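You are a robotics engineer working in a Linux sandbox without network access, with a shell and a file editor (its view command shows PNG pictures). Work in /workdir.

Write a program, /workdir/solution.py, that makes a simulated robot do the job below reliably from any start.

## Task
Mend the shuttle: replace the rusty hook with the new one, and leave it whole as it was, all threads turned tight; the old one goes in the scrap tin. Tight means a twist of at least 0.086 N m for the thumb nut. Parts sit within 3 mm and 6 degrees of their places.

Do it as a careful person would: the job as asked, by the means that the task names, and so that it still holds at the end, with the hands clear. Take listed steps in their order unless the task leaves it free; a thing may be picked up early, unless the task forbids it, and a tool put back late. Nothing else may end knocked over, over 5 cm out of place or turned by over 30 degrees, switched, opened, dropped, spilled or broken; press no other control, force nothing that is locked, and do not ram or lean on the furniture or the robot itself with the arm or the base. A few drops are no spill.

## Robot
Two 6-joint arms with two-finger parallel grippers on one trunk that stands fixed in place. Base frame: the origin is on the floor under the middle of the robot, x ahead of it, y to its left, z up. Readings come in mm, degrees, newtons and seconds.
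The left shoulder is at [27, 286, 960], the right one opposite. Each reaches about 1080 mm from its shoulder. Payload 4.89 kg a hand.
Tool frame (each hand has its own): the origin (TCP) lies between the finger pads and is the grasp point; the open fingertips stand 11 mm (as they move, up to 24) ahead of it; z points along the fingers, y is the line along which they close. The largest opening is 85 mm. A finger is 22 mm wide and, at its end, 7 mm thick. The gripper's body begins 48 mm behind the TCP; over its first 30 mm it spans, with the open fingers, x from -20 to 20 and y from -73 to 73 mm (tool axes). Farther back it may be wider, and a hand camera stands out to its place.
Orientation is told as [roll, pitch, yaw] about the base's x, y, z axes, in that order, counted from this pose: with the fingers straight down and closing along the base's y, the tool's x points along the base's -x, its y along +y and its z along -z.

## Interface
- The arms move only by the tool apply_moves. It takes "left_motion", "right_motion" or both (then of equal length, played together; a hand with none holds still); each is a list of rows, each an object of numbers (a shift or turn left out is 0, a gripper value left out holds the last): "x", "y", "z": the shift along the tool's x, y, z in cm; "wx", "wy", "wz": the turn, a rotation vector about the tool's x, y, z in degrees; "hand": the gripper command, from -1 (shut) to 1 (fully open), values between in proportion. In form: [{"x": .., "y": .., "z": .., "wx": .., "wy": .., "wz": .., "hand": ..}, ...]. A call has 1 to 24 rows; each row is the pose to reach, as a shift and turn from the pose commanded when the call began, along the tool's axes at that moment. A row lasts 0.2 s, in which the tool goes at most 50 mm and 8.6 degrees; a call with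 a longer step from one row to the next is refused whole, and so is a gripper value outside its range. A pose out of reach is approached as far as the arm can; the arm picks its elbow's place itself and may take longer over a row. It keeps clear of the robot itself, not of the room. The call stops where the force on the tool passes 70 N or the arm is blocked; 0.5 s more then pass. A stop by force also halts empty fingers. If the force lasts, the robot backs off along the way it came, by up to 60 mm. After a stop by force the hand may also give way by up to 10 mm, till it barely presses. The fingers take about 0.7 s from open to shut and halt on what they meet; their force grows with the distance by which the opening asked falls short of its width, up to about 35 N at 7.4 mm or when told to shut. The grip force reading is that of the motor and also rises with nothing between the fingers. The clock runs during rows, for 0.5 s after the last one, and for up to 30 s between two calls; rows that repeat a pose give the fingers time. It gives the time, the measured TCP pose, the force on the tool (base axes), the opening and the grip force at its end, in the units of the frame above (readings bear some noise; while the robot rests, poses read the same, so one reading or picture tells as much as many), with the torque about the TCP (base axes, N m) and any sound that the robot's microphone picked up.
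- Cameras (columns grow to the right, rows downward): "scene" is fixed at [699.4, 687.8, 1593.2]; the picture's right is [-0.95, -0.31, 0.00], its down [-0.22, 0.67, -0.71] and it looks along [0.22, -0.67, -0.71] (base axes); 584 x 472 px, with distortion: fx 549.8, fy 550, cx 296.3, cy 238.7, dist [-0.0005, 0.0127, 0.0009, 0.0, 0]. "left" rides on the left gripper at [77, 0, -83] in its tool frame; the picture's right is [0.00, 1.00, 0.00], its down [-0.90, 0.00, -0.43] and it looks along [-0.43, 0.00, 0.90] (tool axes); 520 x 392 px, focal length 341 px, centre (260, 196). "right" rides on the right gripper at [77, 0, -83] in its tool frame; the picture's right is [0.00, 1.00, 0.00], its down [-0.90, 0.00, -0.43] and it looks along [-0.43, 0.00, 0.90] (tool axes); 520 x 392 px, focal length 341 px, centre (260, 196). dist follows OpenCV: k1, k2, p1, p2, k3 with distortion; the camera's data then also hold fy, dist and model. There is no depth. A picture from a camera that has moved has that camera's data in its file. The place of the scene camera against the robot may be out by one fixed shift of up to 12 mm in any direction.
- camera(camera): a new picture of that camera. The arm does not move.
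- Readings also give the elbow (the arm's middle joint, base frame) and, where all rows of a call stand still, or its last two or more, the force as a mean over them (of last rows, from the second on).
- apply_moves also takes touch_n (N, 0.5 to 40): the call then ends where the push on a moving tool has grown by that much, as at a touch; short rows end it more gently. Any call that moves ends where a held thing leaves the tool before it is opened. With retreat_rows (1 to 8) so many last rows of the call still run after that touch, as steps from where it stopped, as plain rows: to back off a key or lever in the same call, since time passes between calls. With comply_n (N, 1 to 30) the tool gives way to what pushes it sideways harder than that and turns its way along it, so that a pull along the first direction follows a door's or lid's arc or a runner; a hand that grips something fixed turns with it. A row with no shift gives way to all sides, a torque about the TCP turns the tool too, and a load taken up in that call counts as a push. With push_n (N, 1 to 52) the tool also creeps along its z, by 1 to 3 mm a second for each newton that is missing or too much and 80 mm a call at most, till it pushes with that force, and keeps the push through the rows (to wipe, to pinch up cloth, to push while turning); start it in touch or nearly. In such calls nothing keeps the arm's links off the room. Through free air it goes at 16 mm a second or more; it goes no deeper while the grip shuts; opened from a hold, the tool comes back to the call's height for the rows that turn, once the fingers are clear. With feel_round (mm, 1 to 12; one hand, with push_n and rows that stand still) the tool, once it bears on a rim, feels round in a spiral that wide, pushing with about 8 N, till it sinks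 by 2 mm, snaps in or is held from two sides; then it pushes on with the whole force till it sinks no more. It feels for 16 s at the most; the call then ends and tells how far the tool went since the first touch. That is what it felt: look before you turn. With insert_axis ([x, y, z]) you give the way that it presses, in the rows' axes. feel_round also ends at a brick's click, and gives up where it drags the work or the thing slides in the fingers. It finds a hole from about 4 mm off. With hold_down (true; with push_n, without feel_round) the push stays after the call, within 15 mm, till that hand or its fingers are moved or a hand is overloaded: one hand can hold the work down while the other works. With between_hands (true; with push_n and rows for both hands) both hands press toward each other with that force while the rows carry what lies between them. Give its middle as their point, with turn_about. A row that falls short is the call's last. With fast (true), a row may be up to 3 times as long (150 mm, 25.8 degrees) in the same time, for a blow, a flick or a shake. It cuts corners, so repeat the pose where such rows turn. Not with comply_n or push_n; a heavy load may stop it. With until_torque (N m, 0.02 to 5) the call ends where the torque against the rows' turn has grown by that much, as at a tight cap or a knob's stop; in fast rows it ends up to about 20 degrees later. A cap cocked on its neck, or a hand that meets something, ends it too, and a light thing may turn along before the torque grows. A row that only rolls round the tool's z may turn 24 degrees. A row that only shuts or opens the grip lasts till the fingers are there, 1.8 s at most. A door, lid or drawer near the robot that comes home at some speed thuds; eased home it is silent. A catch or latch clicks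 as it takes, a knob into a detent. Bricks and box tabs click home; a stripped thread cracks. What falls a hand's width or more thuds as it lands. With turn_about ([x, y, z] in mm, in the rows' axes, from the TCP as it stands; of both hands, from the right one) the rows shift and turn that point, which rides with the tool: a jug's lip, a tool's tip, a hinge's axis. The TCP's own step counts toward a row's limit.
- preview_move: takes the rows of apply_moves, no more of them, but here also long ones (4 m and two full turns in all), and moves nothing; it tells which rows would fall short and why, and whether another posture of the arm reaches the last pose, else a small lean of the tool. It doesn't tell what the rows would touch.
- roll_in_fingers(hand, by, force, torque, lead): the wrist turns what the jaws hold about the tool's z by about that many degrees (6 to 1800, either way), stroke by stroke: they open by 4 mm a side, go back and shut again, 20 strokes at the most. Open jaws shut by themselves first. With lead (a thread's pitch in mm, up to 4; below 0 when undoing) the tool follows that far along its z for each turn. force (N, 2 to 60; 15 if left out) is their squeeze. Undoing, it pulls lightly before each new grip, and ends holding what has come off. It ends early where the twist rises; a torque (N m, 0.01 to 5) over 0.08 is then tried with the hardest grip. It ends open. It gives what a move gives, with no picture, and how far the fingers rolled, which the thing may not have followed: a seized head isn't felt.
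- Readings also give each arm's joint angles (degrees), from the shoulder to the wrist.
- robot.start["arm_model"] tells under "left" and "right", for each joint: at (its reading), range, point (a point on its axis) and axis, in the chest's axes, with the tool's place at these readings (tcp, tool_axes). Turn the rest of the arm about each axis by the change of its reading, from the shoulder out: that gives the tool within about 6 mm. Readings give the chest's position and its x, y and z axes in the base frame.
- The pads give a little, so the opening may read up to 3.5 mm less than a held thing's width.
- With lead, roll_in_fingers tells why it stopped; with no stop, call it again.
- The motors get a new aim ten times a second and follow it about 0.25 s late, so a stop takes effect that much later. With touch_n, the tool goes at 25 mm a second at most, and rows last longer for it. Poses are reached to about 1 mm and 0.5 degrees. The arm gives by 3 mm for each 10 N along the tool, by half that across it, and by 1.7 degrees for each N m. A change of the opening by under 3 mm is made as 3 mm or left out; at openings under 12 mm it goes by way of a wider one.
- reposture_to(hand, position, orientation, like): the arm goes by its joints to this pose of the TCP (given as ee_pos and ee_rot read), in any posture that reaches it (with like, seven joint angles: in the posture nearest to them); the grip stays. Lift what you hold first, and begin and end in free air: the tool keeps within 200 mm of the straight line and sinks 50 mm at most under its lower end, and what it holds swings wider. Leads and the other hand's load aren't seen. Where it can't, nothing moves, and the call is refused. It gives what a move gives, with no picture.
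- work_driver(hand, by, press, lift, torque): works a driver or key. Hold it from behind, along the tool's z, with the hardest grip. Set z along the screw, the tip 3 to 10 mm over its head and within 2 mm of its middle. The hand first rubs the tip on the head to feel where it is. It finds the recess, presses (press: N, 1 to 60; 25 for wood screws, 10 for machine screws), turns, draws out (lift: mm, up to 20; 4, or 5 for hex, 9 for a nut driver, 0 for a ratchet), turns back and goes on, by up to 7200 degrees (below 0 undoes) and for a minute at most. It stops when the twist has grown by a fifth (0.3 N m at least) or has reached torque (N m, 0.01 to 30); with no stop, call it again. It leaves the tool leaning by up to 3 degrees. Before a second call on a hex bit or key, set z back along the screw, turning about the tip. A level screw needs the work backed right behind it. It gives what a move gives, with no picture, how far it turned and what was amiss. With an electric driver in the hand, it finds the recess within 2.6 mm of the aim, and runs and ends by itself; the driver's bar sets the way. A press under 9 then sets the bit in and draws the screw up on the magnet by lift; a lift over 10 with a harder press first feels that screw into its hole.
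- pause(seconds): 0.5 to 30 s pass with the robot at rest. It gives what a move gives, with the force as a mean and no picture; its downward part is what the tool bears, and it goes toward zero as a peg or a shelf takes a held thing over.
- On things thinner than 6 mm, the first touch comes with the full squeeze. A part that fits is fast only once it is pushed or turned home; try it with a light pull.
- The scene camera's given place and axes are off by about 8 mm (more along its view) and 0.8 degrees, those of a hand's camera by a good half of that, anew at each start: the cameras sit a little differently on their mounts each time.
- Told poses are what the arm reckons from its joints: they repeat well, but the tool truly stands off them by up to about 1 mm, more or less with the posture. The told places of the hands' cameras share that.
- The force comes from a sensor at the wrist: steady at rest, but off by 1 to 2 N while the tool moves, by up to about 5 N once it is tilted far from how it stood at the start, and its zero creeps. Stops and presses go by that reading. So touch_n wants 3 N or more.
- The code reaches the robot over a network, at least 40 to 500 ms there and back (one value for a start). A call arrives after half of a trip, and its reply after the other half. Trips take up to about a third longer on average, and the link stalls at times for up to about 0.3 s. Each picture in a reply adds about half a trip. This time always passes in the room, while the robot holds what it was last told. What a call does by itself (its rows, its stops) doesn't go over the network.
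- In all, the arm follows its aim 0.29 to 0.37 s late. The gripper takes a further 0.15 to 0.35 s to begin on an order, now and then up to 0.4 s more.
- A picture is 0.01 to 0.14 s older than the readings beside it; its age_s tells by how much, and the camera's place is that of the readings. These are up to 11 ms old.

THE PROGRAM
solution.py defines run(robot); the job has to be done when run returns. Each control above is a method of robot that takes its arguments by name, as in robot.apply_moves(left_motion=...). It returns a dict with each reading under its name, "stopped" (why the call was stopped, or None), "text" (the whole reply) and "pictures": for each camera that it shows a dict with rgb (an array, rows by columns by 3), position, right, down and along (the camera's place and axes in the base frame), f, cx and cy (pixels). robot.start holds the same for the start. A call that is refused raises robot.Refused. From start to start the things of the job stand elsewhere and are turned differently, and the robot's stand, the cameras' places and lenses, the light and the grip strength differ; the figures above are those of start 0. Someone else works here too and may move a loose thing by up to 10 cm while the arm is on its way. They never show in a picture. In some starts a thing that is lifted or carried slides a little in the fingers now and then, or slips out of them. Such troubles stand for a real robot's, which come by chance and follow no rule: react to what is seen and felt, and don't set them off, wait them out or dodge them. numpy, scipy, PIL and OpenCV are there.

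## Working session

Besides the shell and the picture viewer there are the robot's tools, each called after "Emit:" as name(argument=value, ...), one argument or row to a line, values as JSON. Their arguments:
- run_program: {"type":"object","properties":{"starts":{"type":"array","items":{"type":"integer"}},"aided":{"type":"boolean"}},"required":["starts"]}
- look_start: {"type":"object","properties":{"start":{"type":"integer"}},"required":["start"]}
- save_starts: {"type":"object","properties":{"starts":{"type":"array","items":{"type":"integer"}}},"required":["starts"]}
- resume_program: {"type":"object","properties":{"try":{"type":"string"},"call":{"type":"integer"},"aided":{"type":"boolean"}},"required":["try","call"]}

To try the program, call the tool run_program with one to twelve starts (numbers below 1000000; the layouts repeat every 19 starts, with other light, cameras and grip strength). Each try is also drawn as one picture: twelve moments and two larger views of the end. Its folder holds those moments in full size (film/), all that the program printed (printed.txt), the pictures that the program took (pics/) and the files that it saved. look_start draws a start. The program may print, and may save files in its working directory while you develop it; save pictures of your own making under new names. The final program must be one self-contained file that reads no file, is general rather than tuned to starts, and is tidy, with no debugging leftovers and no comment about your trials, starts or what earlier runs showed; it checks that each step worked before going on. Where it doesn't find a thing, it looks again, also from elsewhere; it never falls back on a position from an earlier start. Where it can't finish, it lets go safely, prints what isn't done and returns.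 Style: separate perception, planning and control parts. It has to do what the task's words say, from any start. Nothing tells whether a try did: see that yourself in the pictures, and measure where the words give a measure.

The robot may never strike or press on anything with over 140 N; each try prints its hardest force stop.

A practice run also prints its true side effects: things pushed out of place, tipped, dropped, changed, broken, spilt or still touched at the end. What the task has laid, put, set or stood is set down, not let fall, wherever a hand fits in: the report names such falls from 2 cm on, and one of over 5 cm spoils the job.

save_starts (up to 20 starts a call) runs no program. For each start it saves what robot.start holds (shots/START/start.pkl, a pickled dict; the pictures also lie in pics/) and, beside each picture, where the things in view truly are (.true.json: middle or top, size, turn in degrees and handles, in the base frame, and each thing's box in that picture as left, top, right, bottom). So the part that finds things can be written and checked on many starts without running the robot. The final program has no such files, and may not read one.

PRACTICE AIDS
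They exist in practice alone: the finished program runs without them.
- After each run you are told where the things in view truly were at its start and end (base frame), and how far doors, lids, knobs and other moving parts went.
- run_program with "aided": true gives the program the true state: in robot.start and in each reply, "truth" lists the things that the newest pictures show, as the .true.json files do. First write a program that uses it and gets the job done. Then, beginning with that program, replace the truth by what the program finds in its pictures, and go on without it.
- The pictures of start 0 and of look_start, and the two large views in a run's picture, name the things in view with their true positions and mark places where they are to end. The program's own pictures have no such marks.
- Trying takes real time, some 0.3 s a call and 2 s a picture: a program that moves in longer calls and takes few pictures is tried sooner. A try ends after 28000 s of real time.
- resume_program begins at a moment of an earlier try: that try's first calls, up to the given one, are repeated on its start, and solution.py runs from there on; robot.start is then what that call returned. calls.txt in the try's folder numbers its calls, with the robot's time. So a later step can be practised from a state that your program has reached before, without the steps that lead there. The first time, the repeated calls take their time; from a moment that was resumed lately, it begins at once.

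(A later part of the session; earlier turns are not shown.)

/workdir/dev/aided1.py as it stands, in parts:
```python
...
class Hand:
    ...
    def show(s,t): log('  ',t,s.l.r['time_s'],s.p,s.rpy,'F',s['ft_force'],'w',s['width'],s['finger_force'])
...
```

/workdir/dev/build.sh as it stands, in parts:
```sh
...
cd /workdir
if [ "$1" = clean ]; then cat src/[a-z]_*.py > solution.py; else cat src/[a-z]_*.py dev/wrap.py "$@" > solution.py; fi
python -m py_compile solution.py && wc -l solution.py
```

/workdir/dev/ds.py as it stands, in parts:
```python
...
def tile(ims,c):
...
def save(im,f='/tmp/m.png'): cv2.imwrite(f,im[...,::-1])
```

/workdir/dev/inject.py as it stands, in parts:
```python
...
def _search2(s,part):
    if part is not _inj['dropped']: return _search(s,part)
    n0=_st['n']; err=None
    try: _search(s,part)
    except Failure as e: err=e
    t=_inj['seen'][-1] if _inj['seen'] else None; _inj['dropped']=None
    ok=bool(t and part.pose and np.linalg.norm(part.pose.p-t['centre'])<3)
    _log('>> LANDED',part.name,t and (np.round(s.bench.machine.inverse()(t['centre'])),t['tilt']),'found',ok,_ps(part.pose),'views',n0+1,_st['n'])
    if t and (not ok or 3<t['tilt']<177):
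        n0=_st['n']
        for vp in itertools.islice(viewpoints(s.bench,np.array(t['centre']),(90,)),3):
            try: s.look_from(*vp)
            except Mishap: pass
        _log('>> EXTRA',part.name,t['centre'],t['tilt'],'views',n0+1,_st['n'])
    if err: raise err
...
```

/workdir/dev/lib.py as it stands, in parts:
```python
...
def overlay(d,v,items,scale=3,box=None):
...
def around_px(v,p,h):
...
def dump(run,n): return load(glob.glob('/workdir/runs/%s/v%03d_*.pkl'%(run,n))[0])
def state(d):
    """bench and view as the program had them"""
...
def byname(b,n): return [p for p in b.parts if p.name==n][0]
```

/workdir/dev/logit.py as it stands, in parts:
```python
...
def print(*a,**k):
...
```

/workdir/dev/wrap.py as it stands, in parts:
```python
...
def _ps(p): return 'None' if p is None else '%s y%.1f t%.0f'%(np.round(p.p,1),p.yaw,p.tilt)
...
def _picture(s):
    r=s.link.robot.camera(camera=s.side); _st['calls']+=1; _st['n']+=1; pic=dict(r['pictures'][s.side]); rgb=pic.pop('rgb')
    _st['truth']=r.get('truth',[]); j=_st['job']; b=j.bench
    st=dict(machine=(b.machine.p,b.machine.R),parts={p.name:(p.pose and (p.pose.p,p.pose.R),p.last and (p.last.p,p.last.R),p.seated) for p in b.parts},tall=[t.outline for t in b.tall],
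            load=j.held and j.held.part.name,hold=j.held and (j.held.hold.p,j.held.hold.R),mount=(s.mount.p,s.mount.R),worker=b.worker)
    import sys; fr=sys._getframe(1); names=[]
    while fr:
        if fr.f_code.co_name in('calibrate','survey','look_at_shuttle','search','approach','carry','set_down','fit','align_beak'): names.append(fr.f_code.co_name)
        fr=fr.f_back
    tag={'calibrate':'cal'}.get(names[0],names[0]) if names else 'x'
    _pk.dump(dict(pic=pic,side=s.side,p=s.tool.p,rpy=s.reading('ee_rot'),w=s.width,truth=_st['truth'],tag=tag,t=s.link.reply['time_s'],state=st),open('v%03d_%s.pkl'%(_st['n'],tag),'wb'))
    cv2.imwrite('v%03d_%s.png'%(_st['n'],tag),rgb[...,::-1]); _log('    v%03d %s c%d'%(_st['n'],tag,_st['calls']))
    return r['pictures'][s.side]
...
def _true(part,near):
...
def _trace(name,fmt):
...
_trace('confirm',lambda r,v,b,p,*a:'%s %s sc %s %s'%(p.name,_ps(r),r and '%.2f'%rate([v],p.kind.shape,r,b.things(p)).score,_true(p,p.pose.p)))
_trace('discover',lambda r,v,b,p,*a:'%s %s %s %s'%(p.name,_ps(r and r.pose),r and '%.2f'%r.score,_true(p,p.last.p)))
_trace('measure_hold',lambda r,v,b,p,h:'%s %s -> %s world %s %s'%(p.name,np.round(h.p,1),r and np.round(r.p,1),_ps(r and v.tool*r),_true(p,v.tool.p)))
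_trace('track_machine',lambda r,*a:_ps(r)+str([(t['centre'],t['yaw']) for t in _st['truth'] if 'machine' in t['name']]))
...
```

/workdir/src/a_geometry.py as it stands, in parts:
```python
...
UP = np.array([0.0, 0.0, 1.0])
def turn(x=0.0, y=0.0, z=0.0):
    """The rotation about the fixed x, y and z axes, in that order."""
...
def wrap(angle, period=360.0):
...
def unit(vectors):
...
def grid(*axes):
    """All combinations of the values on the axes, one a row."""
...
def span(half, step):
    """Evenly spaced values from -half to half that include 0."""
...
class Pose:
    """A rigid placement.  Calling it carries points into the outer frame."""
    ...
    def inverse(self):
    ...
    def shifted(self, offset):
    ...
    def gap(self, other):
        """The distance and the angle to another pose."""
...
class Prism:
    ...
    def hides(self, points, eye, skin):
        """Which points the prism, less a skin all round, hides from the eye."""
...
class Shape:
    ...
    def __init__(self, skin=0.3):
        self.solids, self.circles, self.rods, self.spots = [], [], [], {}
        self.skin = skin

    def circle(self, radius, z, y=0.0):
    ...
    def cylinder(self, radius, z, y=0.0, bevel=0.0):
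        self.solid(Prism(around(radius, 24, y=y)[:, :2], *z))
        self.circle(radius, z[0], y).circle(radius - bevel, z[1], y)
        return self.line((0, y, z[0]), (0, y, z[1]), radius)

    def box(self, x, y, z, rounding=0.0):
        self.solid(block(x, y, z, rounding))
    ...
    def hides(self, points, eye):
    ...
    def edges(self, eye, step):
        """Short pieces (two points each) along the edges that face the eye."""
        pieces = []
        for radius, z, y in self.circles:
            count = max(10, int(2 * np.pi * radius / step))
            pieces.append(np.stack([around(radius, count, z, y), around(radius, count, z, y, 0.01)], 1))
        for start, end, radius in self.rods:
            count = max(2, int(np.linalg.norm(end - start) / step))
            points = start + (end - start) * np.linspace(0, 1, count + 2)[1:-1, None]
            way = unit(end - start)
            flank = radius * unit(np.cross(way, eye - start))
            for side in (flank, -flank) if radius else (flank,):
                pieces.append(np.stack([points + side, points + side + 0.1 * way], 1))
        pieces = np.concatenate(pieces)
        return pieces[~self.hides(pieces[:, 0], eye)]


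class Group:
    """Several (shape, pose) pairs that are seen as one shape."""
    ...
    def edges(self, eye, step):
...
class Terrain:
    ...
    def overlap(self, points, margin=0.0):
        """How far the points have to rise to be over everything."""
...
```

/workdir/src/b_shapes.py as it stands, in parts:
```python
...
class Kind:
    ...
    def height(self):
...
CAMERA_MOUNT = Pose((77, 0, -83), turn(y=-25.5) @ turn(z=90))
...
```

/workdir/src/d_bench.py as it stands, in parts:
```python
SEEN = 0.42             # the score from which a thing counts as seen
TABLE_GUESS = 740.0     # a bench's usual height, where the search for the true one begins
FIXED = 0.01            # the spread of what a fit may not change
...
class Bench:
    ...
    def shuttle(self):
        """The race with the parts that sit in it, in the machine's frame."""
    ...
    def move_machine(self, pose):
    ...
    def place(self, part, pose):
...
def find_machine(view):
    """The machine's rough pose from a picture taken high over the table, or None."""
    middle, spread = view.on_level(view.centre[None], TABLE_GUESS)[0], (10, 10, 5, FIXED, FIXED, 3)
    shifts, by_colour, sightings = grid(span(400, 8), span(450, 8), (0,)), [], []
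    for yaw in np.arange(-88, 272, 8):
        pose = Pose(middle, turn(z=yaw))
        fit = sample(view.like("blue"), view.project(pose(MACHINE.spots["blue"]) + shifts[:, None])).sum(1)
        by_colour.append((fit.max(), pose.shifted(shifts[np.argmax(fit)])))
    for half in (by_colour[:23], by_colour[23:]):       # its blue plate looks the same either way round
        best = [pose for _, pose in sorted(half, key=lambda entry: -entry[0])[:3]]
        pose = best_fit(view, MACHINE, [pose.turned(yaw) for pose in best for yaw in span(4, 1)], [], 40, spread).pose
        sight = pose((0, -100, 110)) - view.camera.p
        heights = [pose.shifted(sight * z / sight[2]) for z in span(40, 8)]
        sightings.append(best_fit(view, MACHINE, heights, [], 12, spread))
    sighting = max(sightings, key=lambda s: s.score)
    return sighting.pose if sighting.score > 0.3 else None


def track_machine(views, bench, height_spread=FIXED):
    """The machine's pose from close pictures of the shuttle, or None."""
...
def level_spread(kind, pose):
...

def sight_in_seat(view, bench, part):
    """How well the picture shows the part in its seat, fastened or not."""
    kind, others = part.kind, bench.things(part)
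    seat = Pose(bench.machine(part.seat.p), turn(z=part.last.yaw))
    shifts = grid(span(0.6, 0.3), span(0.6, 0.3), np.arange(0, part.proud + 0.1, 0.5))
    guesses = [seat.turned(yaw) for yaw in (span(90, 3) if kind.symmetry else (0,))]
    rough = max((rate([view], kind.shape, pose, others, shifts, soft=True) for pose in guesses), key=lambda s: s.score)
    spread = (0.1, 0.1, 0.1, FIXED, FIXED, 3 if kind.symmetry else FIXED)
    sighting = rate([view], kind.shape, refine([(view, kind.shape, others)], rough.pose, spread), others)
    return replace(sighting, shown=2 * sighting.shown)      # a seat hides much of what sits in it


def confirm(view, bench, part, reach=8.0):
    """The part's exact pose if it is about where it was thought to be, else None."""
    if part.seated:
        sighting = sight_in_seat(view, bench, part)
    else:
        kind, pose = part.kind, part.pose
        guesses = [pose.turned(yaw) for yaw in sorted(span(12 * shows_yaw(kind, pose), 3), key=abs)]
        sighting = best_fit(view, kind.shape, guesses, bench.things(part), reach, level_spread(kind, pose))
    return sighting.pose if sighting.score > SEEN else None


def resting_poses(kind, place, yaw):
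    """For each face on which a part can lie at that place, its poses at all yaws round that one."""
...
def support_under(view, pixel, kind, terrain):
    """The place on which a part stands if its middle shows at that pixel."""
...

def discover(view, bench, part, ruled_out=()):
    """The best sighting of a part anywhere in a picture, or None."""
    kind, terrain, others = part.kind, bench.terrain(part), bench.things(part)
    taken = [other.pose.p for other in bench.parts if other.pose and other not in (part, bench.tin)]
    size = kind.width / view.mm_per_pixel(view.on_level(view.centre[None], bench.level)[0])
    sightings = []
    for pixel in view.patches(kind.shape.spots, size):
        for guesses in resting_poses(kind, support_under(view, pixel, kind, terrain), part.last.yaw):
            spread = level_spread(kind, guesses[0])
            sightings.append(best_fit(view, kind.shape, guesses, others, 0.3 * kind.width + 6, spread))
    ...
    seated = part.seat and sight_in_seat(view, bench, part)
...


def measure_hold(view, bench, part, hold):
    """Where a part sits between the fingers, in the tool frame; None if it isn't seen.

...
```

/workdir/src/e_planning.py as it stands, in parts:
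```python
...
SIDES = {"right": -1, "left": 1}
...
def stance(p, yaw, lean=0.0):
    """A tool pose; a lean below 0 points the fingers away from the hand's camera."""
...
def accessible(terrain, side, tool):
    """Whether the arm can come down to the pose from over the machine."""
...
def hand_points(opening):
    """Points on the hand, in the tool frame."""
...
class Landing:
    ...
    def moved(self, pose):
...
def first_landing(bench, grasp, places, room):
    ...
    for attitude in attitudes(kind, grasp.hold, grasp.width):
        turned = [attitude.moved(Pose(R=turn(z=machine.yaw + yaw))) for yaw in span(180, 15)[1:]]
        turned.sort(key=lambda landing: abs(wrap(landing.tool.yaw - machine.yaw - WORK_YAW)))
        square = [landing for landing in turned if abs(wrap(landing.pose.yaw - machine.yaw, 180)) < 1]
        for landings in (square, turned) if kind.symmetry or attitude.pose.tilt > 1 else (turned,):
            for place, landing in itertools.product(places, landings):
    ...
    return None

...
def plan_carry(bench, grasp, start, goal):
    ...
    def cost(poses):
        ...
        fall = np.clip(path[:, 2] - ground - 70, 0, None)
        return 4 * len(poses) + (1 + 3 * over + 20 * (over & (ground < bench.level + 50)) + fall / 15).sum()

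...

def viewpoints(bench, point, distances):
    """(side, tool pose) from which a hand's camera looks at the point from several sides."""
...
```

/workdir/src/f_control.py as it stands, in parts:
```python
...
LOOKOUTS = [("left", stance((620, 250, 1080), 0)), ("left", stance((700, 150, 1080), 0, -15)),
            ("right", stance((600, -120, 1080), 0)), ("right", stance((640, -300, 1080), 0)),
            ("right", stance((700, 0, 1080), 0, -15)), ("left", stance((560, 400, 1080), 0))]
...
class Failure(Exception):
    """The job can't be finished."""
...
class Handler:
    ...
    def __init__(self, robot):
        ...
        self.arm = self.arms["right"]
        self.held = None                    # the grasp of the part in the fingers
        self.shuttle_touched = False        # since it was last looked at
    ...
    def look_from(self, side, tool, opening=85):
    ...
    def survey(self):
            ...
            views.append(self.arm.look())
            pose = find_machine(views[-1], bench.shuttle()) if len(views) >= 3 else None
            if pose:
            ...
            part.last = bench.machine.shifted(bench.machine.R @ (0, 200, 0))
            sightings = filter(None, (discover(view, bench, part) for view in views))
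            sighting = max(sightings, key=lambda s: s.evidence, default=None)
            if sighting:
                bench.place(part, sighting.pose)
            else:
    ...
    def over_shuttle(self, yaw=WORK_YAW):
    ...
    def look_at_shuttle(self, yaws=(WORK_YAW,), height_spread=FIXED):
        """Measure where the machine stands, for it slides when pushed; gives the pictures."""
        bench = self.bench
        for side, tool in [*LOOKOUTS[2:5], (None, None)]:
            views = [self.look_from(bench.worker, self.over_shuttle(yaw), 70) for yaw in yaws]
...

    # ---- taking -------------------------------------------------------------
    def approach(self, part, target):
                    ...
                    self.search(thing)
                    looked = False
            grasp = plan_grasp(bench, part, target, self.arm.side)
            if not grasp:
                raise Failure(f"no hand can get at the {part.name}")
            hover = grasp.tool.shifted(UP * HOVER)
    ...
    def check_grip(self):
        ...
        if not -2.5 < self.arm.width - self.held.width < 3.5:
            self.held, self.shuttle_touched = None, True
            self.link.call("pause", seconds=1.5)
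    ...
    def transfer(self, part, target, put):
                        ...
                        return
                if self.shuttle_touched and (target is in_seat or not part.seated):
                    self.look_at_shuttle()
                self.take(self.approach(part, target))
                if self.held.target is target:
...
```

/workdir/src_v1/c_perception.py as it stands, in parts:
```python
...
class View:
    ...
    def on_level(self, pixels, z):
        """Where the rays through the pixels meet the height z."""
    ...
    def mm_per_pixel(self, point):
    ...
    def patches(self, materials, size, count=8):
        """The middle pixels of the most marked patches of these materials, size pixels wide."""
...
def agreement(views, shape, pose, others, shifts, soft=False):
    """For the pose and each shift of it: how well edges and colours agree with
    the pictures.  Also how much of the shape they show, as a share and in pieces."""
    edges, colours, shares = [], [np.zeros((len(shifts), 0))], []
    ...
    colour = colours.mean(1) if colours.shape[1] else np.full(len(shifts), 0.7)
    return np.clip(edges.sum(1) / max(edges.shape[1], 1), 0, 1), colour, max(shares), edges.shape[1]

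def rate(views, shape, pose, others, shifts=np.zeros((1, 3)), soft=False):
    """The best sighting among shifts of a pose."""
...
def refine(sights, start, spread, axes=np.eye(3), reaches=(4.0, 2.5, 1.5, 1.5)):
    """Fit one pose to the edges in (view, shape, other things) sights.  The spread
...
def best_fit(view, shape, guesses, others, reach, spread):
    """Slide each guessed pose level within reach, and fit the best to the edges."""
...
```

```bash
cd /workdir; export OMP_NUM_THREADS=1; python - <<'E'
p='src/d_bench.py'; s=open(p).read()
def rep(a,b):
    global s
    assert s.count(a)==1,a
    s=s.replace(a,b)
rep('''    sighting = max(sightings, key=lambda s: s.score)
    return sighting.pose if sighting.score > 0.3 else None''','''    sighting = max(sightings, key=lambda s: s.evidence)
    return sighting.pose if sighting.score > 0.3 else None''')
rep(s[s.index('def sight_in_seat'):s.index('def confirm')],'''def sight_in_seat(views, bench, part):
    """How well the pictures show the part in its seat, fastened or not."""
    shape, others, turning = part.kind.shape, bench.things(part), part.kind.symmetry
    seat = Pose(bench.machine(part.seat.p), turn(z=part.last.yaw))
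    shifts = grid(span(0.6, 0.3), span(0.6, 0.3), np.arange(0, part.proud + 0.1, 0.5))
    guesses = [seat.turned(yaw) for yaw in span(turning / 2, 3)]
    rough = max((rate(views, shape, pose, others, shifts, soft=True) for pose in guesses), key=lambda s: s.score)
    spread = (0.1, 0.1, 0.1, FIXED, FIXED, 3 if turning else FIXED)
    sighting = rate(views, shape, refine([(view, shape, others) for view in views], rough.pose, spread), others)
    return replace(sighting, shown=2 * sighting.shown)      # a seat hides much of what sits in it


''')
rep('sighting = sight_in_seat(view, bench, part)\n    else','sighting = sight_in_seat([view], bench, part)\n    else')
rep(s[s.index('def discover'):s.index('def measure_hold')],'''def leads(view, bench, part):
    """Where one picture may show a part: its best level fits to the patches of its colour, best first."""
    kind, terrain, others = part.kind, bench.terrain(part), bench.things(part)
    taken = [other.pose.p for other in bench.parts if other.pose and other not in (part, bench.tin)]
    size = kind.width / view.mm_per_pixel(view.on_level(view.centre[None], bench.level)[0])
    sightings = []
    for pixel in view.patches(kind.shape.spots, size, 6):
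        for guesses in resting_poses(kind, support_under(view, pixel, kind, terrain), part.last.yaw):
            spread = level_spread(kind, guesses[0])
            sightings.append(best_fit(view, kind.shape, guesses, others, 0.3 * kind.width + 6, spread))
    sightings = [s for s in sightings if s.score > 0.1 and all(np.linalg.norm(s.pose.p - p) > 7 for p in taken)]
    return sorted(sightings, key=lambda s: -s.score)


def tilted_fits(views, shape, pose, others, reach):
    """The best rough sightings among all tilts of a pose and shifts within reach."""
    tilts = grid(span(60, 15), span(60, 15), (0,))
    turns = Rotation.from_rotvec(tilts[np.linalg.norm(tilts, axis=1) < 62], degrees=True).as_matrix()
    shifts = grid(*[span(reach, reach / 5)] * 3)
    sightings = [rate(views, shape, Pose(pose.p, R @ pose.R), others, shifts, soft=True) for R in turns]
    return sorted(sightings, key=lambda s: -s.score)[:3]


def locate(views, found, bench, part):
    """The best sighting of a part, however it lies, in close pictures from different sides.
    Found holds each picture's leads: they give a line of sight, and the others the distance."""
    kind, shape, others = part.kind, part.kind.shape, bench.things(part)
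    sights, terrain = [(view, shape, others) for view in views], bench.terrain(part)

    def polish(rough):
        spin = 8 if kind.symmetry else FIXED
        pose = refine(sights, rough.pose, (3, 3, 3, 8, 8, spin), rough.pose.R, (6, 4, 2.5, 1.5, 1.5))
        return rate(views, shape, pose, others)

    starts = [rate(views, shape, lead.pose, others, span(40, 0.7)[:, None] * unit(lead.pose.p - view.camera.p), soft=True)
              for view, sightings in zip(views, found) for lead in sightings[:4]]
    starts.sort(key=lambda s: -s.score)
    sightings = [polish(start) for start in starts[:5]]
    if max((s.score for s in sightings), default=0) < SURE:
        for start in distinct(starts)[:4]:
            sightings += map(polish, tilted_fits(views, shape, start.pose, others, 0.2 * kind.width + 3))
    seated = part.seat and sight_in_seat(views, bench, part)
    if seated and seated.score > SEEN:
        sightings = [seated] + [s for s in sightings if np.greater(s.pose.gap(seated.pose), (2.5, 6)).any()]
    return max(sightings, key=lambda s: s.score, default=None)


def distinct(sightings):
    """The sightings without those that repeat an earlier one."""
    kept = []
    for sighting in sightings:
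        if all(sighting.pose.gap(s.pose)[0] > 6 or sighting.pose.R[:, 2] @ s.pose.R[:, 2] < 0.9 for s in kept):
            kept.append(sighting)
    return kept


''')
rep('''SEEN = 0.42             # the score from which a thing counts as seen
''','''SEEN, SURE = 0.42, 0.62  # the scores from which a thing counts as seen, and from which no better fit is sought
''')
open(p,'w').write(s)

p='src/c_perception.py'; s=open(p).read()
rep('colour, max(shares), edges.shape[1]','colour, sorted(shares)[-2:][0], edges.shape[1]')
rep('''the pictures.  Also how much of the shape they show, as a share and in pieces."""''','''the pictures.  Also how much of the shape they show: the share in the second
    best picture, if there are several, and the pieces in all."""''')
open(p,'w').write(s)

p='src/e_planning.py'; s=open(p).read()
rep(s[s.index('def viewpoints'):],'''def viewpoints(bench, side_now, point, distance):
    """(side, tool pose) from which a hand's camera sees a point from several sides."""
    terrain, things = bench.terrain(), Group(bench.things())
    for yaw in (90, 0, -90, 45, 135, -45):
        for side, lean in itertools.product(sorted(SIDES, key=lambda s: s != side_now), (0, -15, -30, -45)):
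            tool = stance(point, bench.machine.yaw + yaw, lean) * Pose((0, 0, -distance))
            tool = tool.shifted(UP * max(terrain.overlap(tool(hand_points(85)), 12.0) + 15, 0))
            if (tool.p[2] < point[2] + distance + 110 and accessible(terrain, side, tool)
                    and not things.hides(point[None] + 3 * UP, tool(CAMERA_MOUNT.p))[0]):
                yield side, tool
                break

''')
open(p,'w').write(s)

p='src/f_control.py'; s=open(p).read()
rep('find_machine(views[-1], bench.shuttle())','find_machine(views[-1])')
rep('''            sightings = filter(None, (discover(view, bench, part) for view in views))
            sighting = max(sightings, key=lambda s: s.evidence, default=None)
            if sighting:
''','''            sightings = [lead for view in views for lead in leads(view, bench, part) if lead.score > SEEN]
            sighting = max(sightings, key=lambda s: s.evidence, default=None)
            if sighting:
''')
rep(s[s.index('        for side, tool in [*LOOKOUTS[2:5], (None, None)]:'):s.index('    # ---- taking')],'''        known = bench.machine
        for lookout in (None, *LOOKOUTS[2:5]):
            guess = find_machine(self.look_from(*lookout)) if lookout else known
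            if not guess:
                continue
            bench.move_machine(guess.shifted(UP * (bench.level - guess.p[2])))
            views = [self.look_from(bench.worker, self.over_shuttle(yaw), 70) for yaw in yaws]
            pose = track_machine(views, bench, height_spread)
            bench.move_machine(pose or known)
            if pose:
                self.shuttle_touched = False
                return views
        raise Failure("the shuttle isn't to be seen")

    def inspect(self, part, place):
        """Look at a place from nearby, from two or three sides; tells whether that found the part."""
        bench, views, found = self.bench, [], []
        for viewpoint in itertools.islice(viewpoints(bench, self.arm.side, place, 80), 3):
            views.append(self.look_from(*viewpoint))
            found.append(leads(views[-1], bench, part))
            sighting = len(views) > 1 and locate(views, found, bench, part)
            if sighting and sighting.score > (SURE if len(views) == 2 else SEEN):
                bench.place(part, sighting.pose)
                return True
        return False

    def search(self, part):
        """Look for a part where it was last, then from farther off, and check from nearby what seems to be it."""
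        bench = self.bench
        last = np.r_[part.last.p[:2], bench.terrain(part).height(part.last.p[None]) + part.kind.height / 2]
        if self.inspect(part, last):
            return
        tried = []
        for viewpoint in itertools.chain(itertools.islice(viewpoints(bench, self.arm.side, last, 240), 3), LOOKOUTS):
            for lead in leads(self.look_from(*viewpoint), bench, part)[:2]:
                if lead.score > 0.25 and all(np.linalg.norm(lead.pose.p - place) > 25 for place in tried):
                    if self.inspect(part, lead.pose.p):
                        return
                    tried.append(lead.pose.p)
        raise Failure(f"the {part.name} isn't to be seen")

''')
rep('''                    looked = False
            grasp = plan''','''                    looked = False
            if self.shuttle_touched and (target is in_seat or not part.seated):
                self.look_at_shuttle()
            grasp = plan''')
rep('''                if self.shuttle_touched and (target is in_seat or not part.seated):
                    self.look_at_shuttle()
                self.take''','''                self.take''')
rep("self.held, self.shuttle_touched = None, True","self.held = None")
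open(p,'w').write(s)

p='src/e_planning.py'; s=open(p).read()
rep('''        turned = [attitude.moved(Pose(R=turn(z=machine.yaw + yaw))) for yaw in span(180, 15)[1:]]
''','''        squared = kind.symmetry or attitude.pose.tilt > 1
        start = machine.yaw if squared else machine.yaw - attitude.tool.yaw
        turned = [attitude.moved(Pose(R=turn(z=start + yaw))) for yaw in span(180, 15)[1:]]
''')
rep("for landings in (square, turned) if kind.symmetry or attitude.pose.tilt > 1 else (turned,):","for landings in (square, turned) if squared else (turned,):")
rep("return 4 * len(poses) +","return 6 * len(poses) +")
open(p,'w').write(s)

p='dev/wrap.py'; s=open(p).read()
rep("""_trace('discover',lambda r,v,b,p,*a:'%s %s %s %s'%(p.name,_ps(r and r.pose),r and '%.2f'%r.score,_true(p,p.last.p)))
""","""_trace('leads',lambda r,v,b,p,*a:'%s %s %s'%(p.name,'; '.join('%s %.2f'%(_ps(s.pose),s.score) for s in r[:2]),_true(p,p.last.p)))
_trace('locate',lambda r,v,f,b,p,*a:'%s %s %s'%(p.name,_ps(r and r.pose),r and '%.2f'%r.score))
""")
rep("'search','approach'","'search','inspect','approach'")
open(p,'w').write(s)
p='dev/inject.py'; s=open(p).read()
rep("    if t and (not ok or 3<t['tilt']<177):","    if t and not ok:")
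rep("viewpoints(s.bench,np.array(t['centre']),(90,))","viewpoints(s.bench,s.arm.side,np.array(t['centre']),80)")
open(p,'w').write(s)
E
cat > dev/t_loc.py <<'E'
exec(open('/workdir/dev/lib.py').read())
import time
def ps(p): return 'None' if p is None else '%s y%.0f t%.0f'%(np.round(p.p,1),p.yaw,p.tilt)
def tr(ds,part):
    c=[t for d in ds for t in d['truth'] if (part.name.split()[-1] in t['name'] if 'hook' not in part.name else t['name']==part.name) and ('case' in t['name'])==('case' in part.name) and 'centre' in t]
    return c
def case(run,ns,name,show=None):
    ds=[dump(run,n) for n in ns]; b,_=state(ds[0]); vs=[state(d)[1] for d in ds]; p=byname(b,name); p.last=p.last or p.pose; p.pose=None; p.seated=False
    c=[t for t in tr(ds,p) if not any(o.pose and 'nut' in o.name and 'nut' in name and np.linalg.norm(o.pose.p-t['centre'])<8 for o in b.parts)]
    t0=time.process_time(); f=[leads(v,b,p) for v in vs]; t1=time.process_time(); r=locate(vs,f,b,p); t2=time.process_time()
    t=c[0] if c else None
    print(run,ns,name,'true',t and (b.machine.inverse()(t['centre']).round(),t['tilt']),'got',r and ('err %s t%.0f sc %.2f e%.2f c%.2f sh%.2f'%(t and (r.pose.p-t['centre']).round(1),r.pose.tilt,r.score,r.edges,r.colour,r.shown)),'%.0f+%.0fs'%(t1-t0,t2-t1),flush=True)
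    if show is not None and r:
        for d,v in zip(ds,vs): show.append(overlay(d,v,[(p.kind.shape,r.pose)],3,around_px(v,t['centre'] if t else r.pose.p,70)))
    return b,p,r,vs
if __name__=='__main__':
    ims=[]
    for run,ns,name in (('020_start2',(19,20),'bobbin case'),('020_start2',(39,40),'outer thumb nut'),('020_start2',(66,67),'race ring'),('020_start2',(66,67,68),'race ring')): case(run,ns,name,ims)
    save(tile(ims,4))
E
dev/build.sh dev/inject.py; python dev/t_loc.py
```

```text
1806 solution.py
020_start2 (19, 20) bobbin case true (array([  0.,  -0., 118.]), 0) got err [ 0.5  0.6 -0.2] t0 sc 0.79 e0.79 c1.00 sh2.00 5+1s
020_start2 (39, 40) outer thumb nut true (array([-44., 198.,   8.]), 90) got err [-0.6  0.3  1.1] t88 sc 0.51 e0.54 c0.93 sh1.00 0+3s
020_start2 (66, 67) race ring true (array([-152.,   -2.,   11.]), 9) got err [0.5 0.6 1. ] t9 sc 0.79 e0.79 c1.00 sh1.00 8+1s
020_start2 (66, 67, 68) race ring true (array([-152.,   -2.,   11.]), 9) got err [0.4 0.5 1.2] t9 sc 0.78 e0.78 c1.00 sh1.00 12+1s
```

View /tmp/m.png

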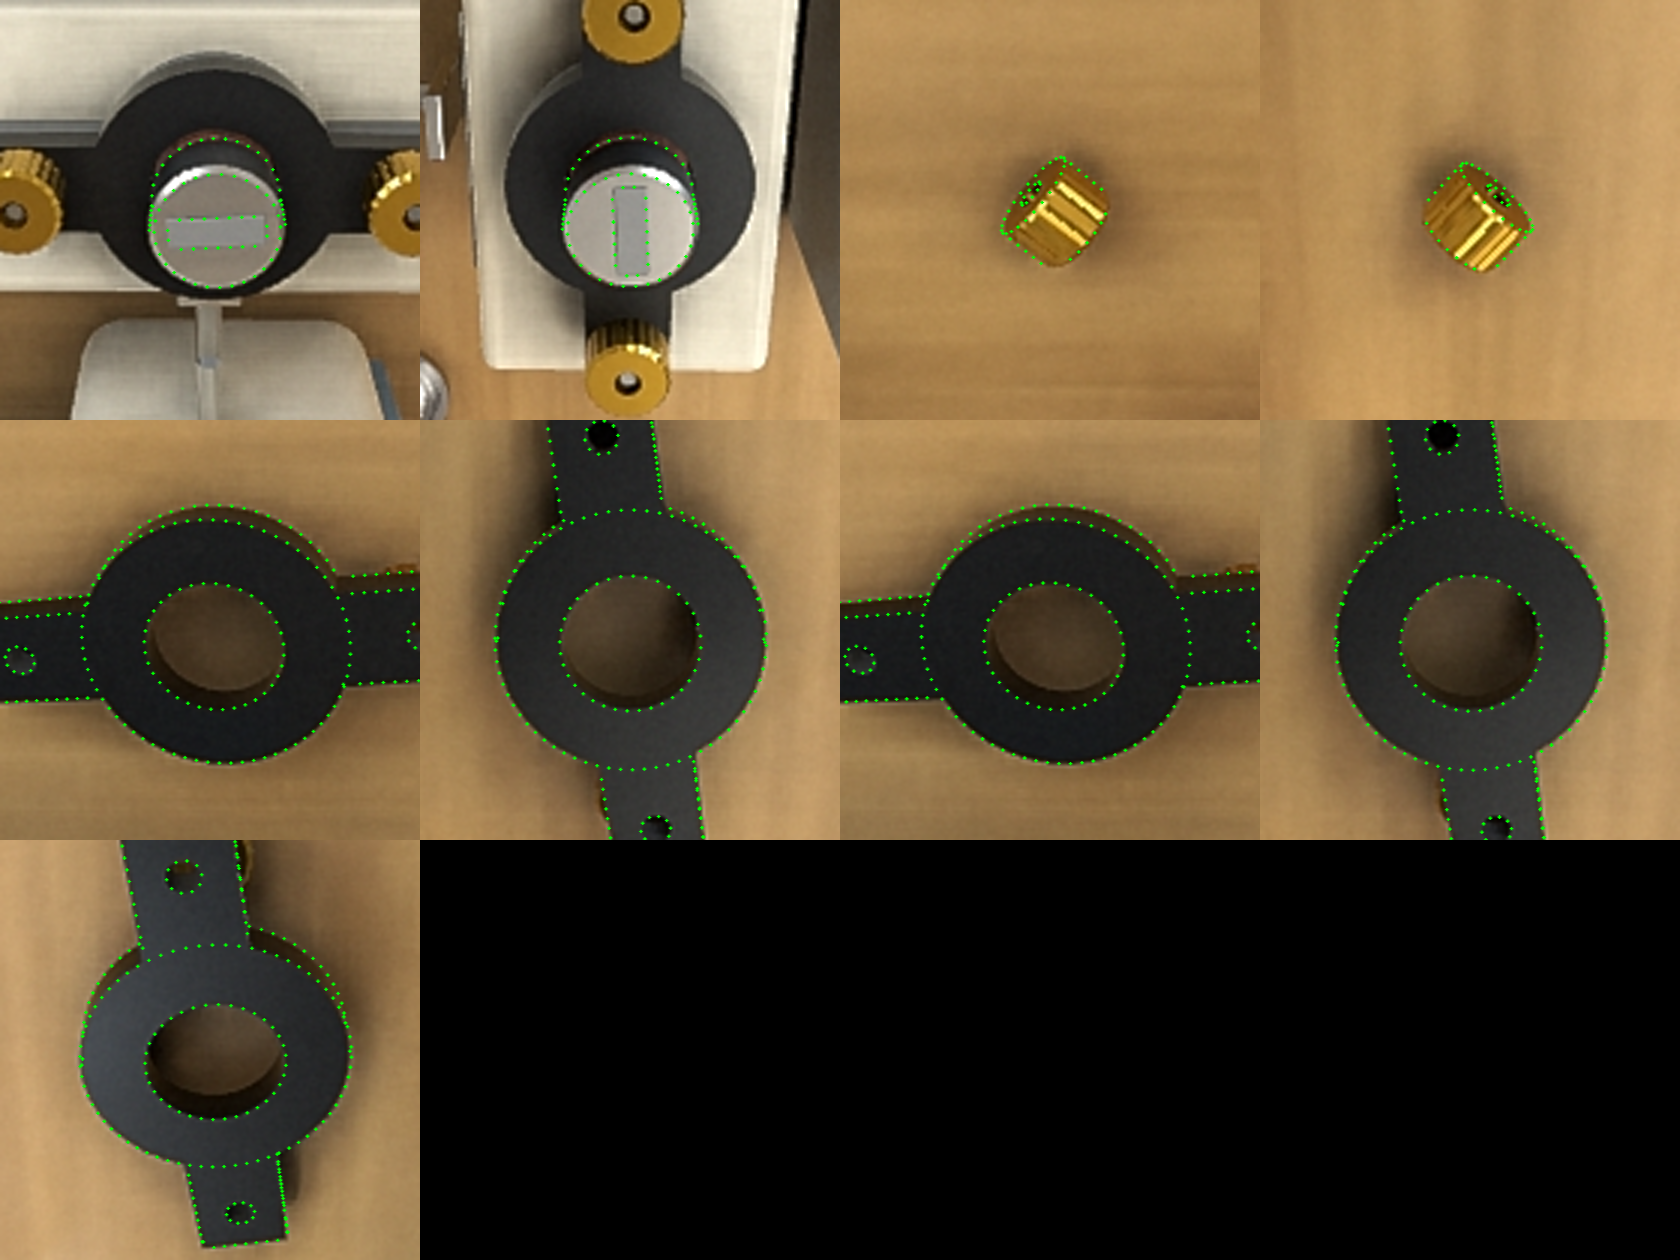

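```bash
cd /workdir; export OMP_NUM_THREADS=1; python - <<'E'
p='src/d_bench.py'; s=open(p).read()
def rep(a,b):
    global s
    assert s.count(a)==1,a
    s=s.replace(a,b)
rep(s[s.index('    def polish(rough):'):s.index('def distinct')],'''    def polish(pose, spread, axes):
        return rate(views, shape, refine(sights, pose, spread, axes, (6, 4, 2.5, 1.5, 1.5)), others)

    def free(rough):
        return polish(rough.pose, (3, 3, 3, 8, 8, 8 if kind.symmetry else FIXED), rough.pose.R)

    starts = [rate(views, shape, lead.pose, others, span(40, 0.7)[:, None] * unit(lead.pose.p - view.camera.p), True)
              for view, sightings in zip(views, found) for lead in sightings[:4]]
    starts.sort(key=lambda s: -s.score)
    askew = [free(start) for start in starts[:5]]
    level = [polish(lead.pose, level_spread(kind, lead.pose), np.eye(3)) for some in found for lead in some[:3]]
    if part.seat:
        level.append(sight_in_seat(views, bench, part))
    if max((s.score for s in askew + level), default=0) < SURE:
        for start in distinct(starts)[:4]:
            askew += map(free, tilted_fits(views, shape, start.pose, others, 0.2 * kind.width + 3))
    favoured = [(1.1 * s.score, s) for s in level] + [(s.score, s) for s in askew]
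    return max(favoured, key=lambda entry: entry[0], default=(0, None))[1]


''')
rep("    sights, terrain = [(view, shape, others) for view in views], bench.terrain(part)\n","    sights = [(view, shape, others) for view in views]\n")
open(p,'w').write(s)
p='src/a_geometry.py'; s=open(p).read()
rep("self.solids, self.circles, self.rods, self.spots = [], [], [], {}","self.solids, self.circles, self.rims, self.rods, self.spots = [], [], [], [], {}")
rep('''        self.circle(radius, z[0], y).circle(radius - bevel, z[1], y)
''','''        self.circle(radius, z[0], y).circle(radius - bevel, z[1], y)
        if bevel:
            self.rims.append((radius, z[1] - bevel / 2, y))     # shows where the bevelled top faces away
''')
rep("for radius, z, y in self.circles:","for radius, z, y in self.circles + [rim for rim in self.rims if eye[2] < rim[1]]:")
open(p,'w').write(s)
p='src/f_control.py'; s=open(p).read()
rep("bench.terrain(part).height(part.last.p[None])","bench.terrain(part).height(part.last.p[None], 12.0)")
open(p,'w').write(s)
E
dev/build.sh dev/inject.py; python dev/t_loc.py; python dev/t_plan.py 3 | cut -c1-170
```

```text
1810 solution.py
020_start2 (19, 20) bobbin case true (array([  0.,  -0., 118.]), 0) got err [ 0.5  0.6 -0.2] t0 sc 0.79 e0.79 c1.00 sh2.00 6+1s
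020_start2 (39, 40) outer thumb nut true (array([-44., 198.,   8.]), 90) got err [-0.5  0.4  1.3] t90 sc 0.54 e0.56 c0.96 sh1.00 0+3s
020_start2 (66, 67) race ring true (array([-152.,   -2.,   11.]), 9) got err [0.5 0.6 1. ] t9 sc 0.79 e0.79 c1.00 sh1.00 8+1s
020_start2 (66, 67, 68) race ring true (array([-152.,   -2.,   11.]), 9) got err [0.4 0.5 1.2] t9 sc 0.78 e0.78 c1.00 sh1.00 12+2s
layout 3 [ 745. -100.  740.] right hook [822.   38.  747.5] tin [758. 170. 751.]
  cover            right [  0.   0. 119.] rpy [ 0. -0. 90.] w58 -> row [-153. -210.   29.] rpy [ 0. -0. 90.] c0 | z [166], z 177>(-153,0) 57>(-153,-210) | 1.1 0.1 1.0
  bobbin case      right [  0.   0. 136.] rpy [ 0. -0. 75.] w24 -> row [-153.  170.   27.] rpy [ 0. -0. 75.] c0 | z [168], z 158>(0,115) 55>(-153,170) | 0.2 0.0 0.2
  bobbin           right [  0.   0. 134.] rpy [ 0. -0. 68.] w19 -> row [-153.  120.   25.] rpy [ 0. -0. 90.] c0 | z [168], z 155>(0,115) 53>(-153,120) | 0.2 0.0 0.2
  inner thumb nut  right [  0. -38. 132.] rpy [ 0. -0. 68.] w17 -> row [-153.   80.   24.] rpy [ 0. -0. 90.] c0 | z [168], z 154>(0,115) 52>(-153,115) 52>(-153,80) | 0.3 
  outer thumb nut  right [  0.  38. 132.] rpy [ 0. -0. 67.] w17 -> row [-153.   40.   24.] rpy [ 0. -0. 90.] c0 | z [168], z 151>(0,115) 52>(-153,115) 52>(-153,40) | 0.4 
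  race ring        right [  0.   0. 121.] rpy [ 0. -0. 79.] w49 -> row [-153.  -90.   22.] rpy [ 0. -0. 79.] c0 | z [163], z 152>(-153,0) 50>(-153,-90) | 0.5 0.0 0.5
  rusty hook       right [  0.   0. 124.] rpy [ 0. -0. 90.] w23 -> tin [ 13. 266.  37.] rpy [  0. -10.  90.] c5 | z [168], z 160>(0,115) 64>(13,266) | 0.4 0.0 0.3
  new hook         right [ 77. 138.  30.] rpy [ 0. -0. 59.] w23 -> seat [  0.   0. 124.] rpy [ 0. -0. 90.] c0 | z [169], z 58>(0,115) 58>(0,115) 160>(0,0) | 0.1 0.0 0.1
  race ring        right [-153.  -90.   22.] rpy [ 0. -0. 79.] w49 -> seat [  0.   0. 121.] rpy [ 0. -0. 79.] c0 | z [163], z 50>(-153,0) 152>(0,0) | 0.5 0.0 0.5
  outer thumb nut  right [-153.   40.   24.] rpy [ 0. -0. 90.] w17 -> seat [  0.  38. 137.] rpy [ 0. -0. 90.] c0 | z [168], z 52>(-153,115) 52>(0,115) 151>(0,38) | 0.2 0.
  inner thumb nut  right [-153.   80.   24.] rpy [ 0. -0. 90.] w17 -> seat [  0. -38. 137.] rpy [ 0. -0. 90.] c0 | z [168], z 52>(-153,115) 52>(0,115) 154>(0,-38) | 0.1 0
  bobbin           right [-153.  120.   25.] rpy [ 0. -0. 90.] w19 -> seat [  0.   0. 134.] rpy [ 0. -0. 90.] c0 | z [168], z 53>(0,115) 155>(0,0) | 0.2 0.0 0.1
  bobbin case      right [-153.  170.   27.] rpy [ 0. -0. 75.] w24 -> seat [  0.   0. 138.] rpy [ 0. -0. 75.] c0 | z [168], z 55>(0,115) 158>(0,0) | 0.1 0.0 0.1
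  cover            right [-153. -210.   29.] rpy [ 0. -0. 90.] w58 -> seat [  0.   0. 120.] rpy [ 0. -0. 90.] c0 | z [161], z 57>(-153,0) 177>(0,0) | 0.8 0.0 0.8
```

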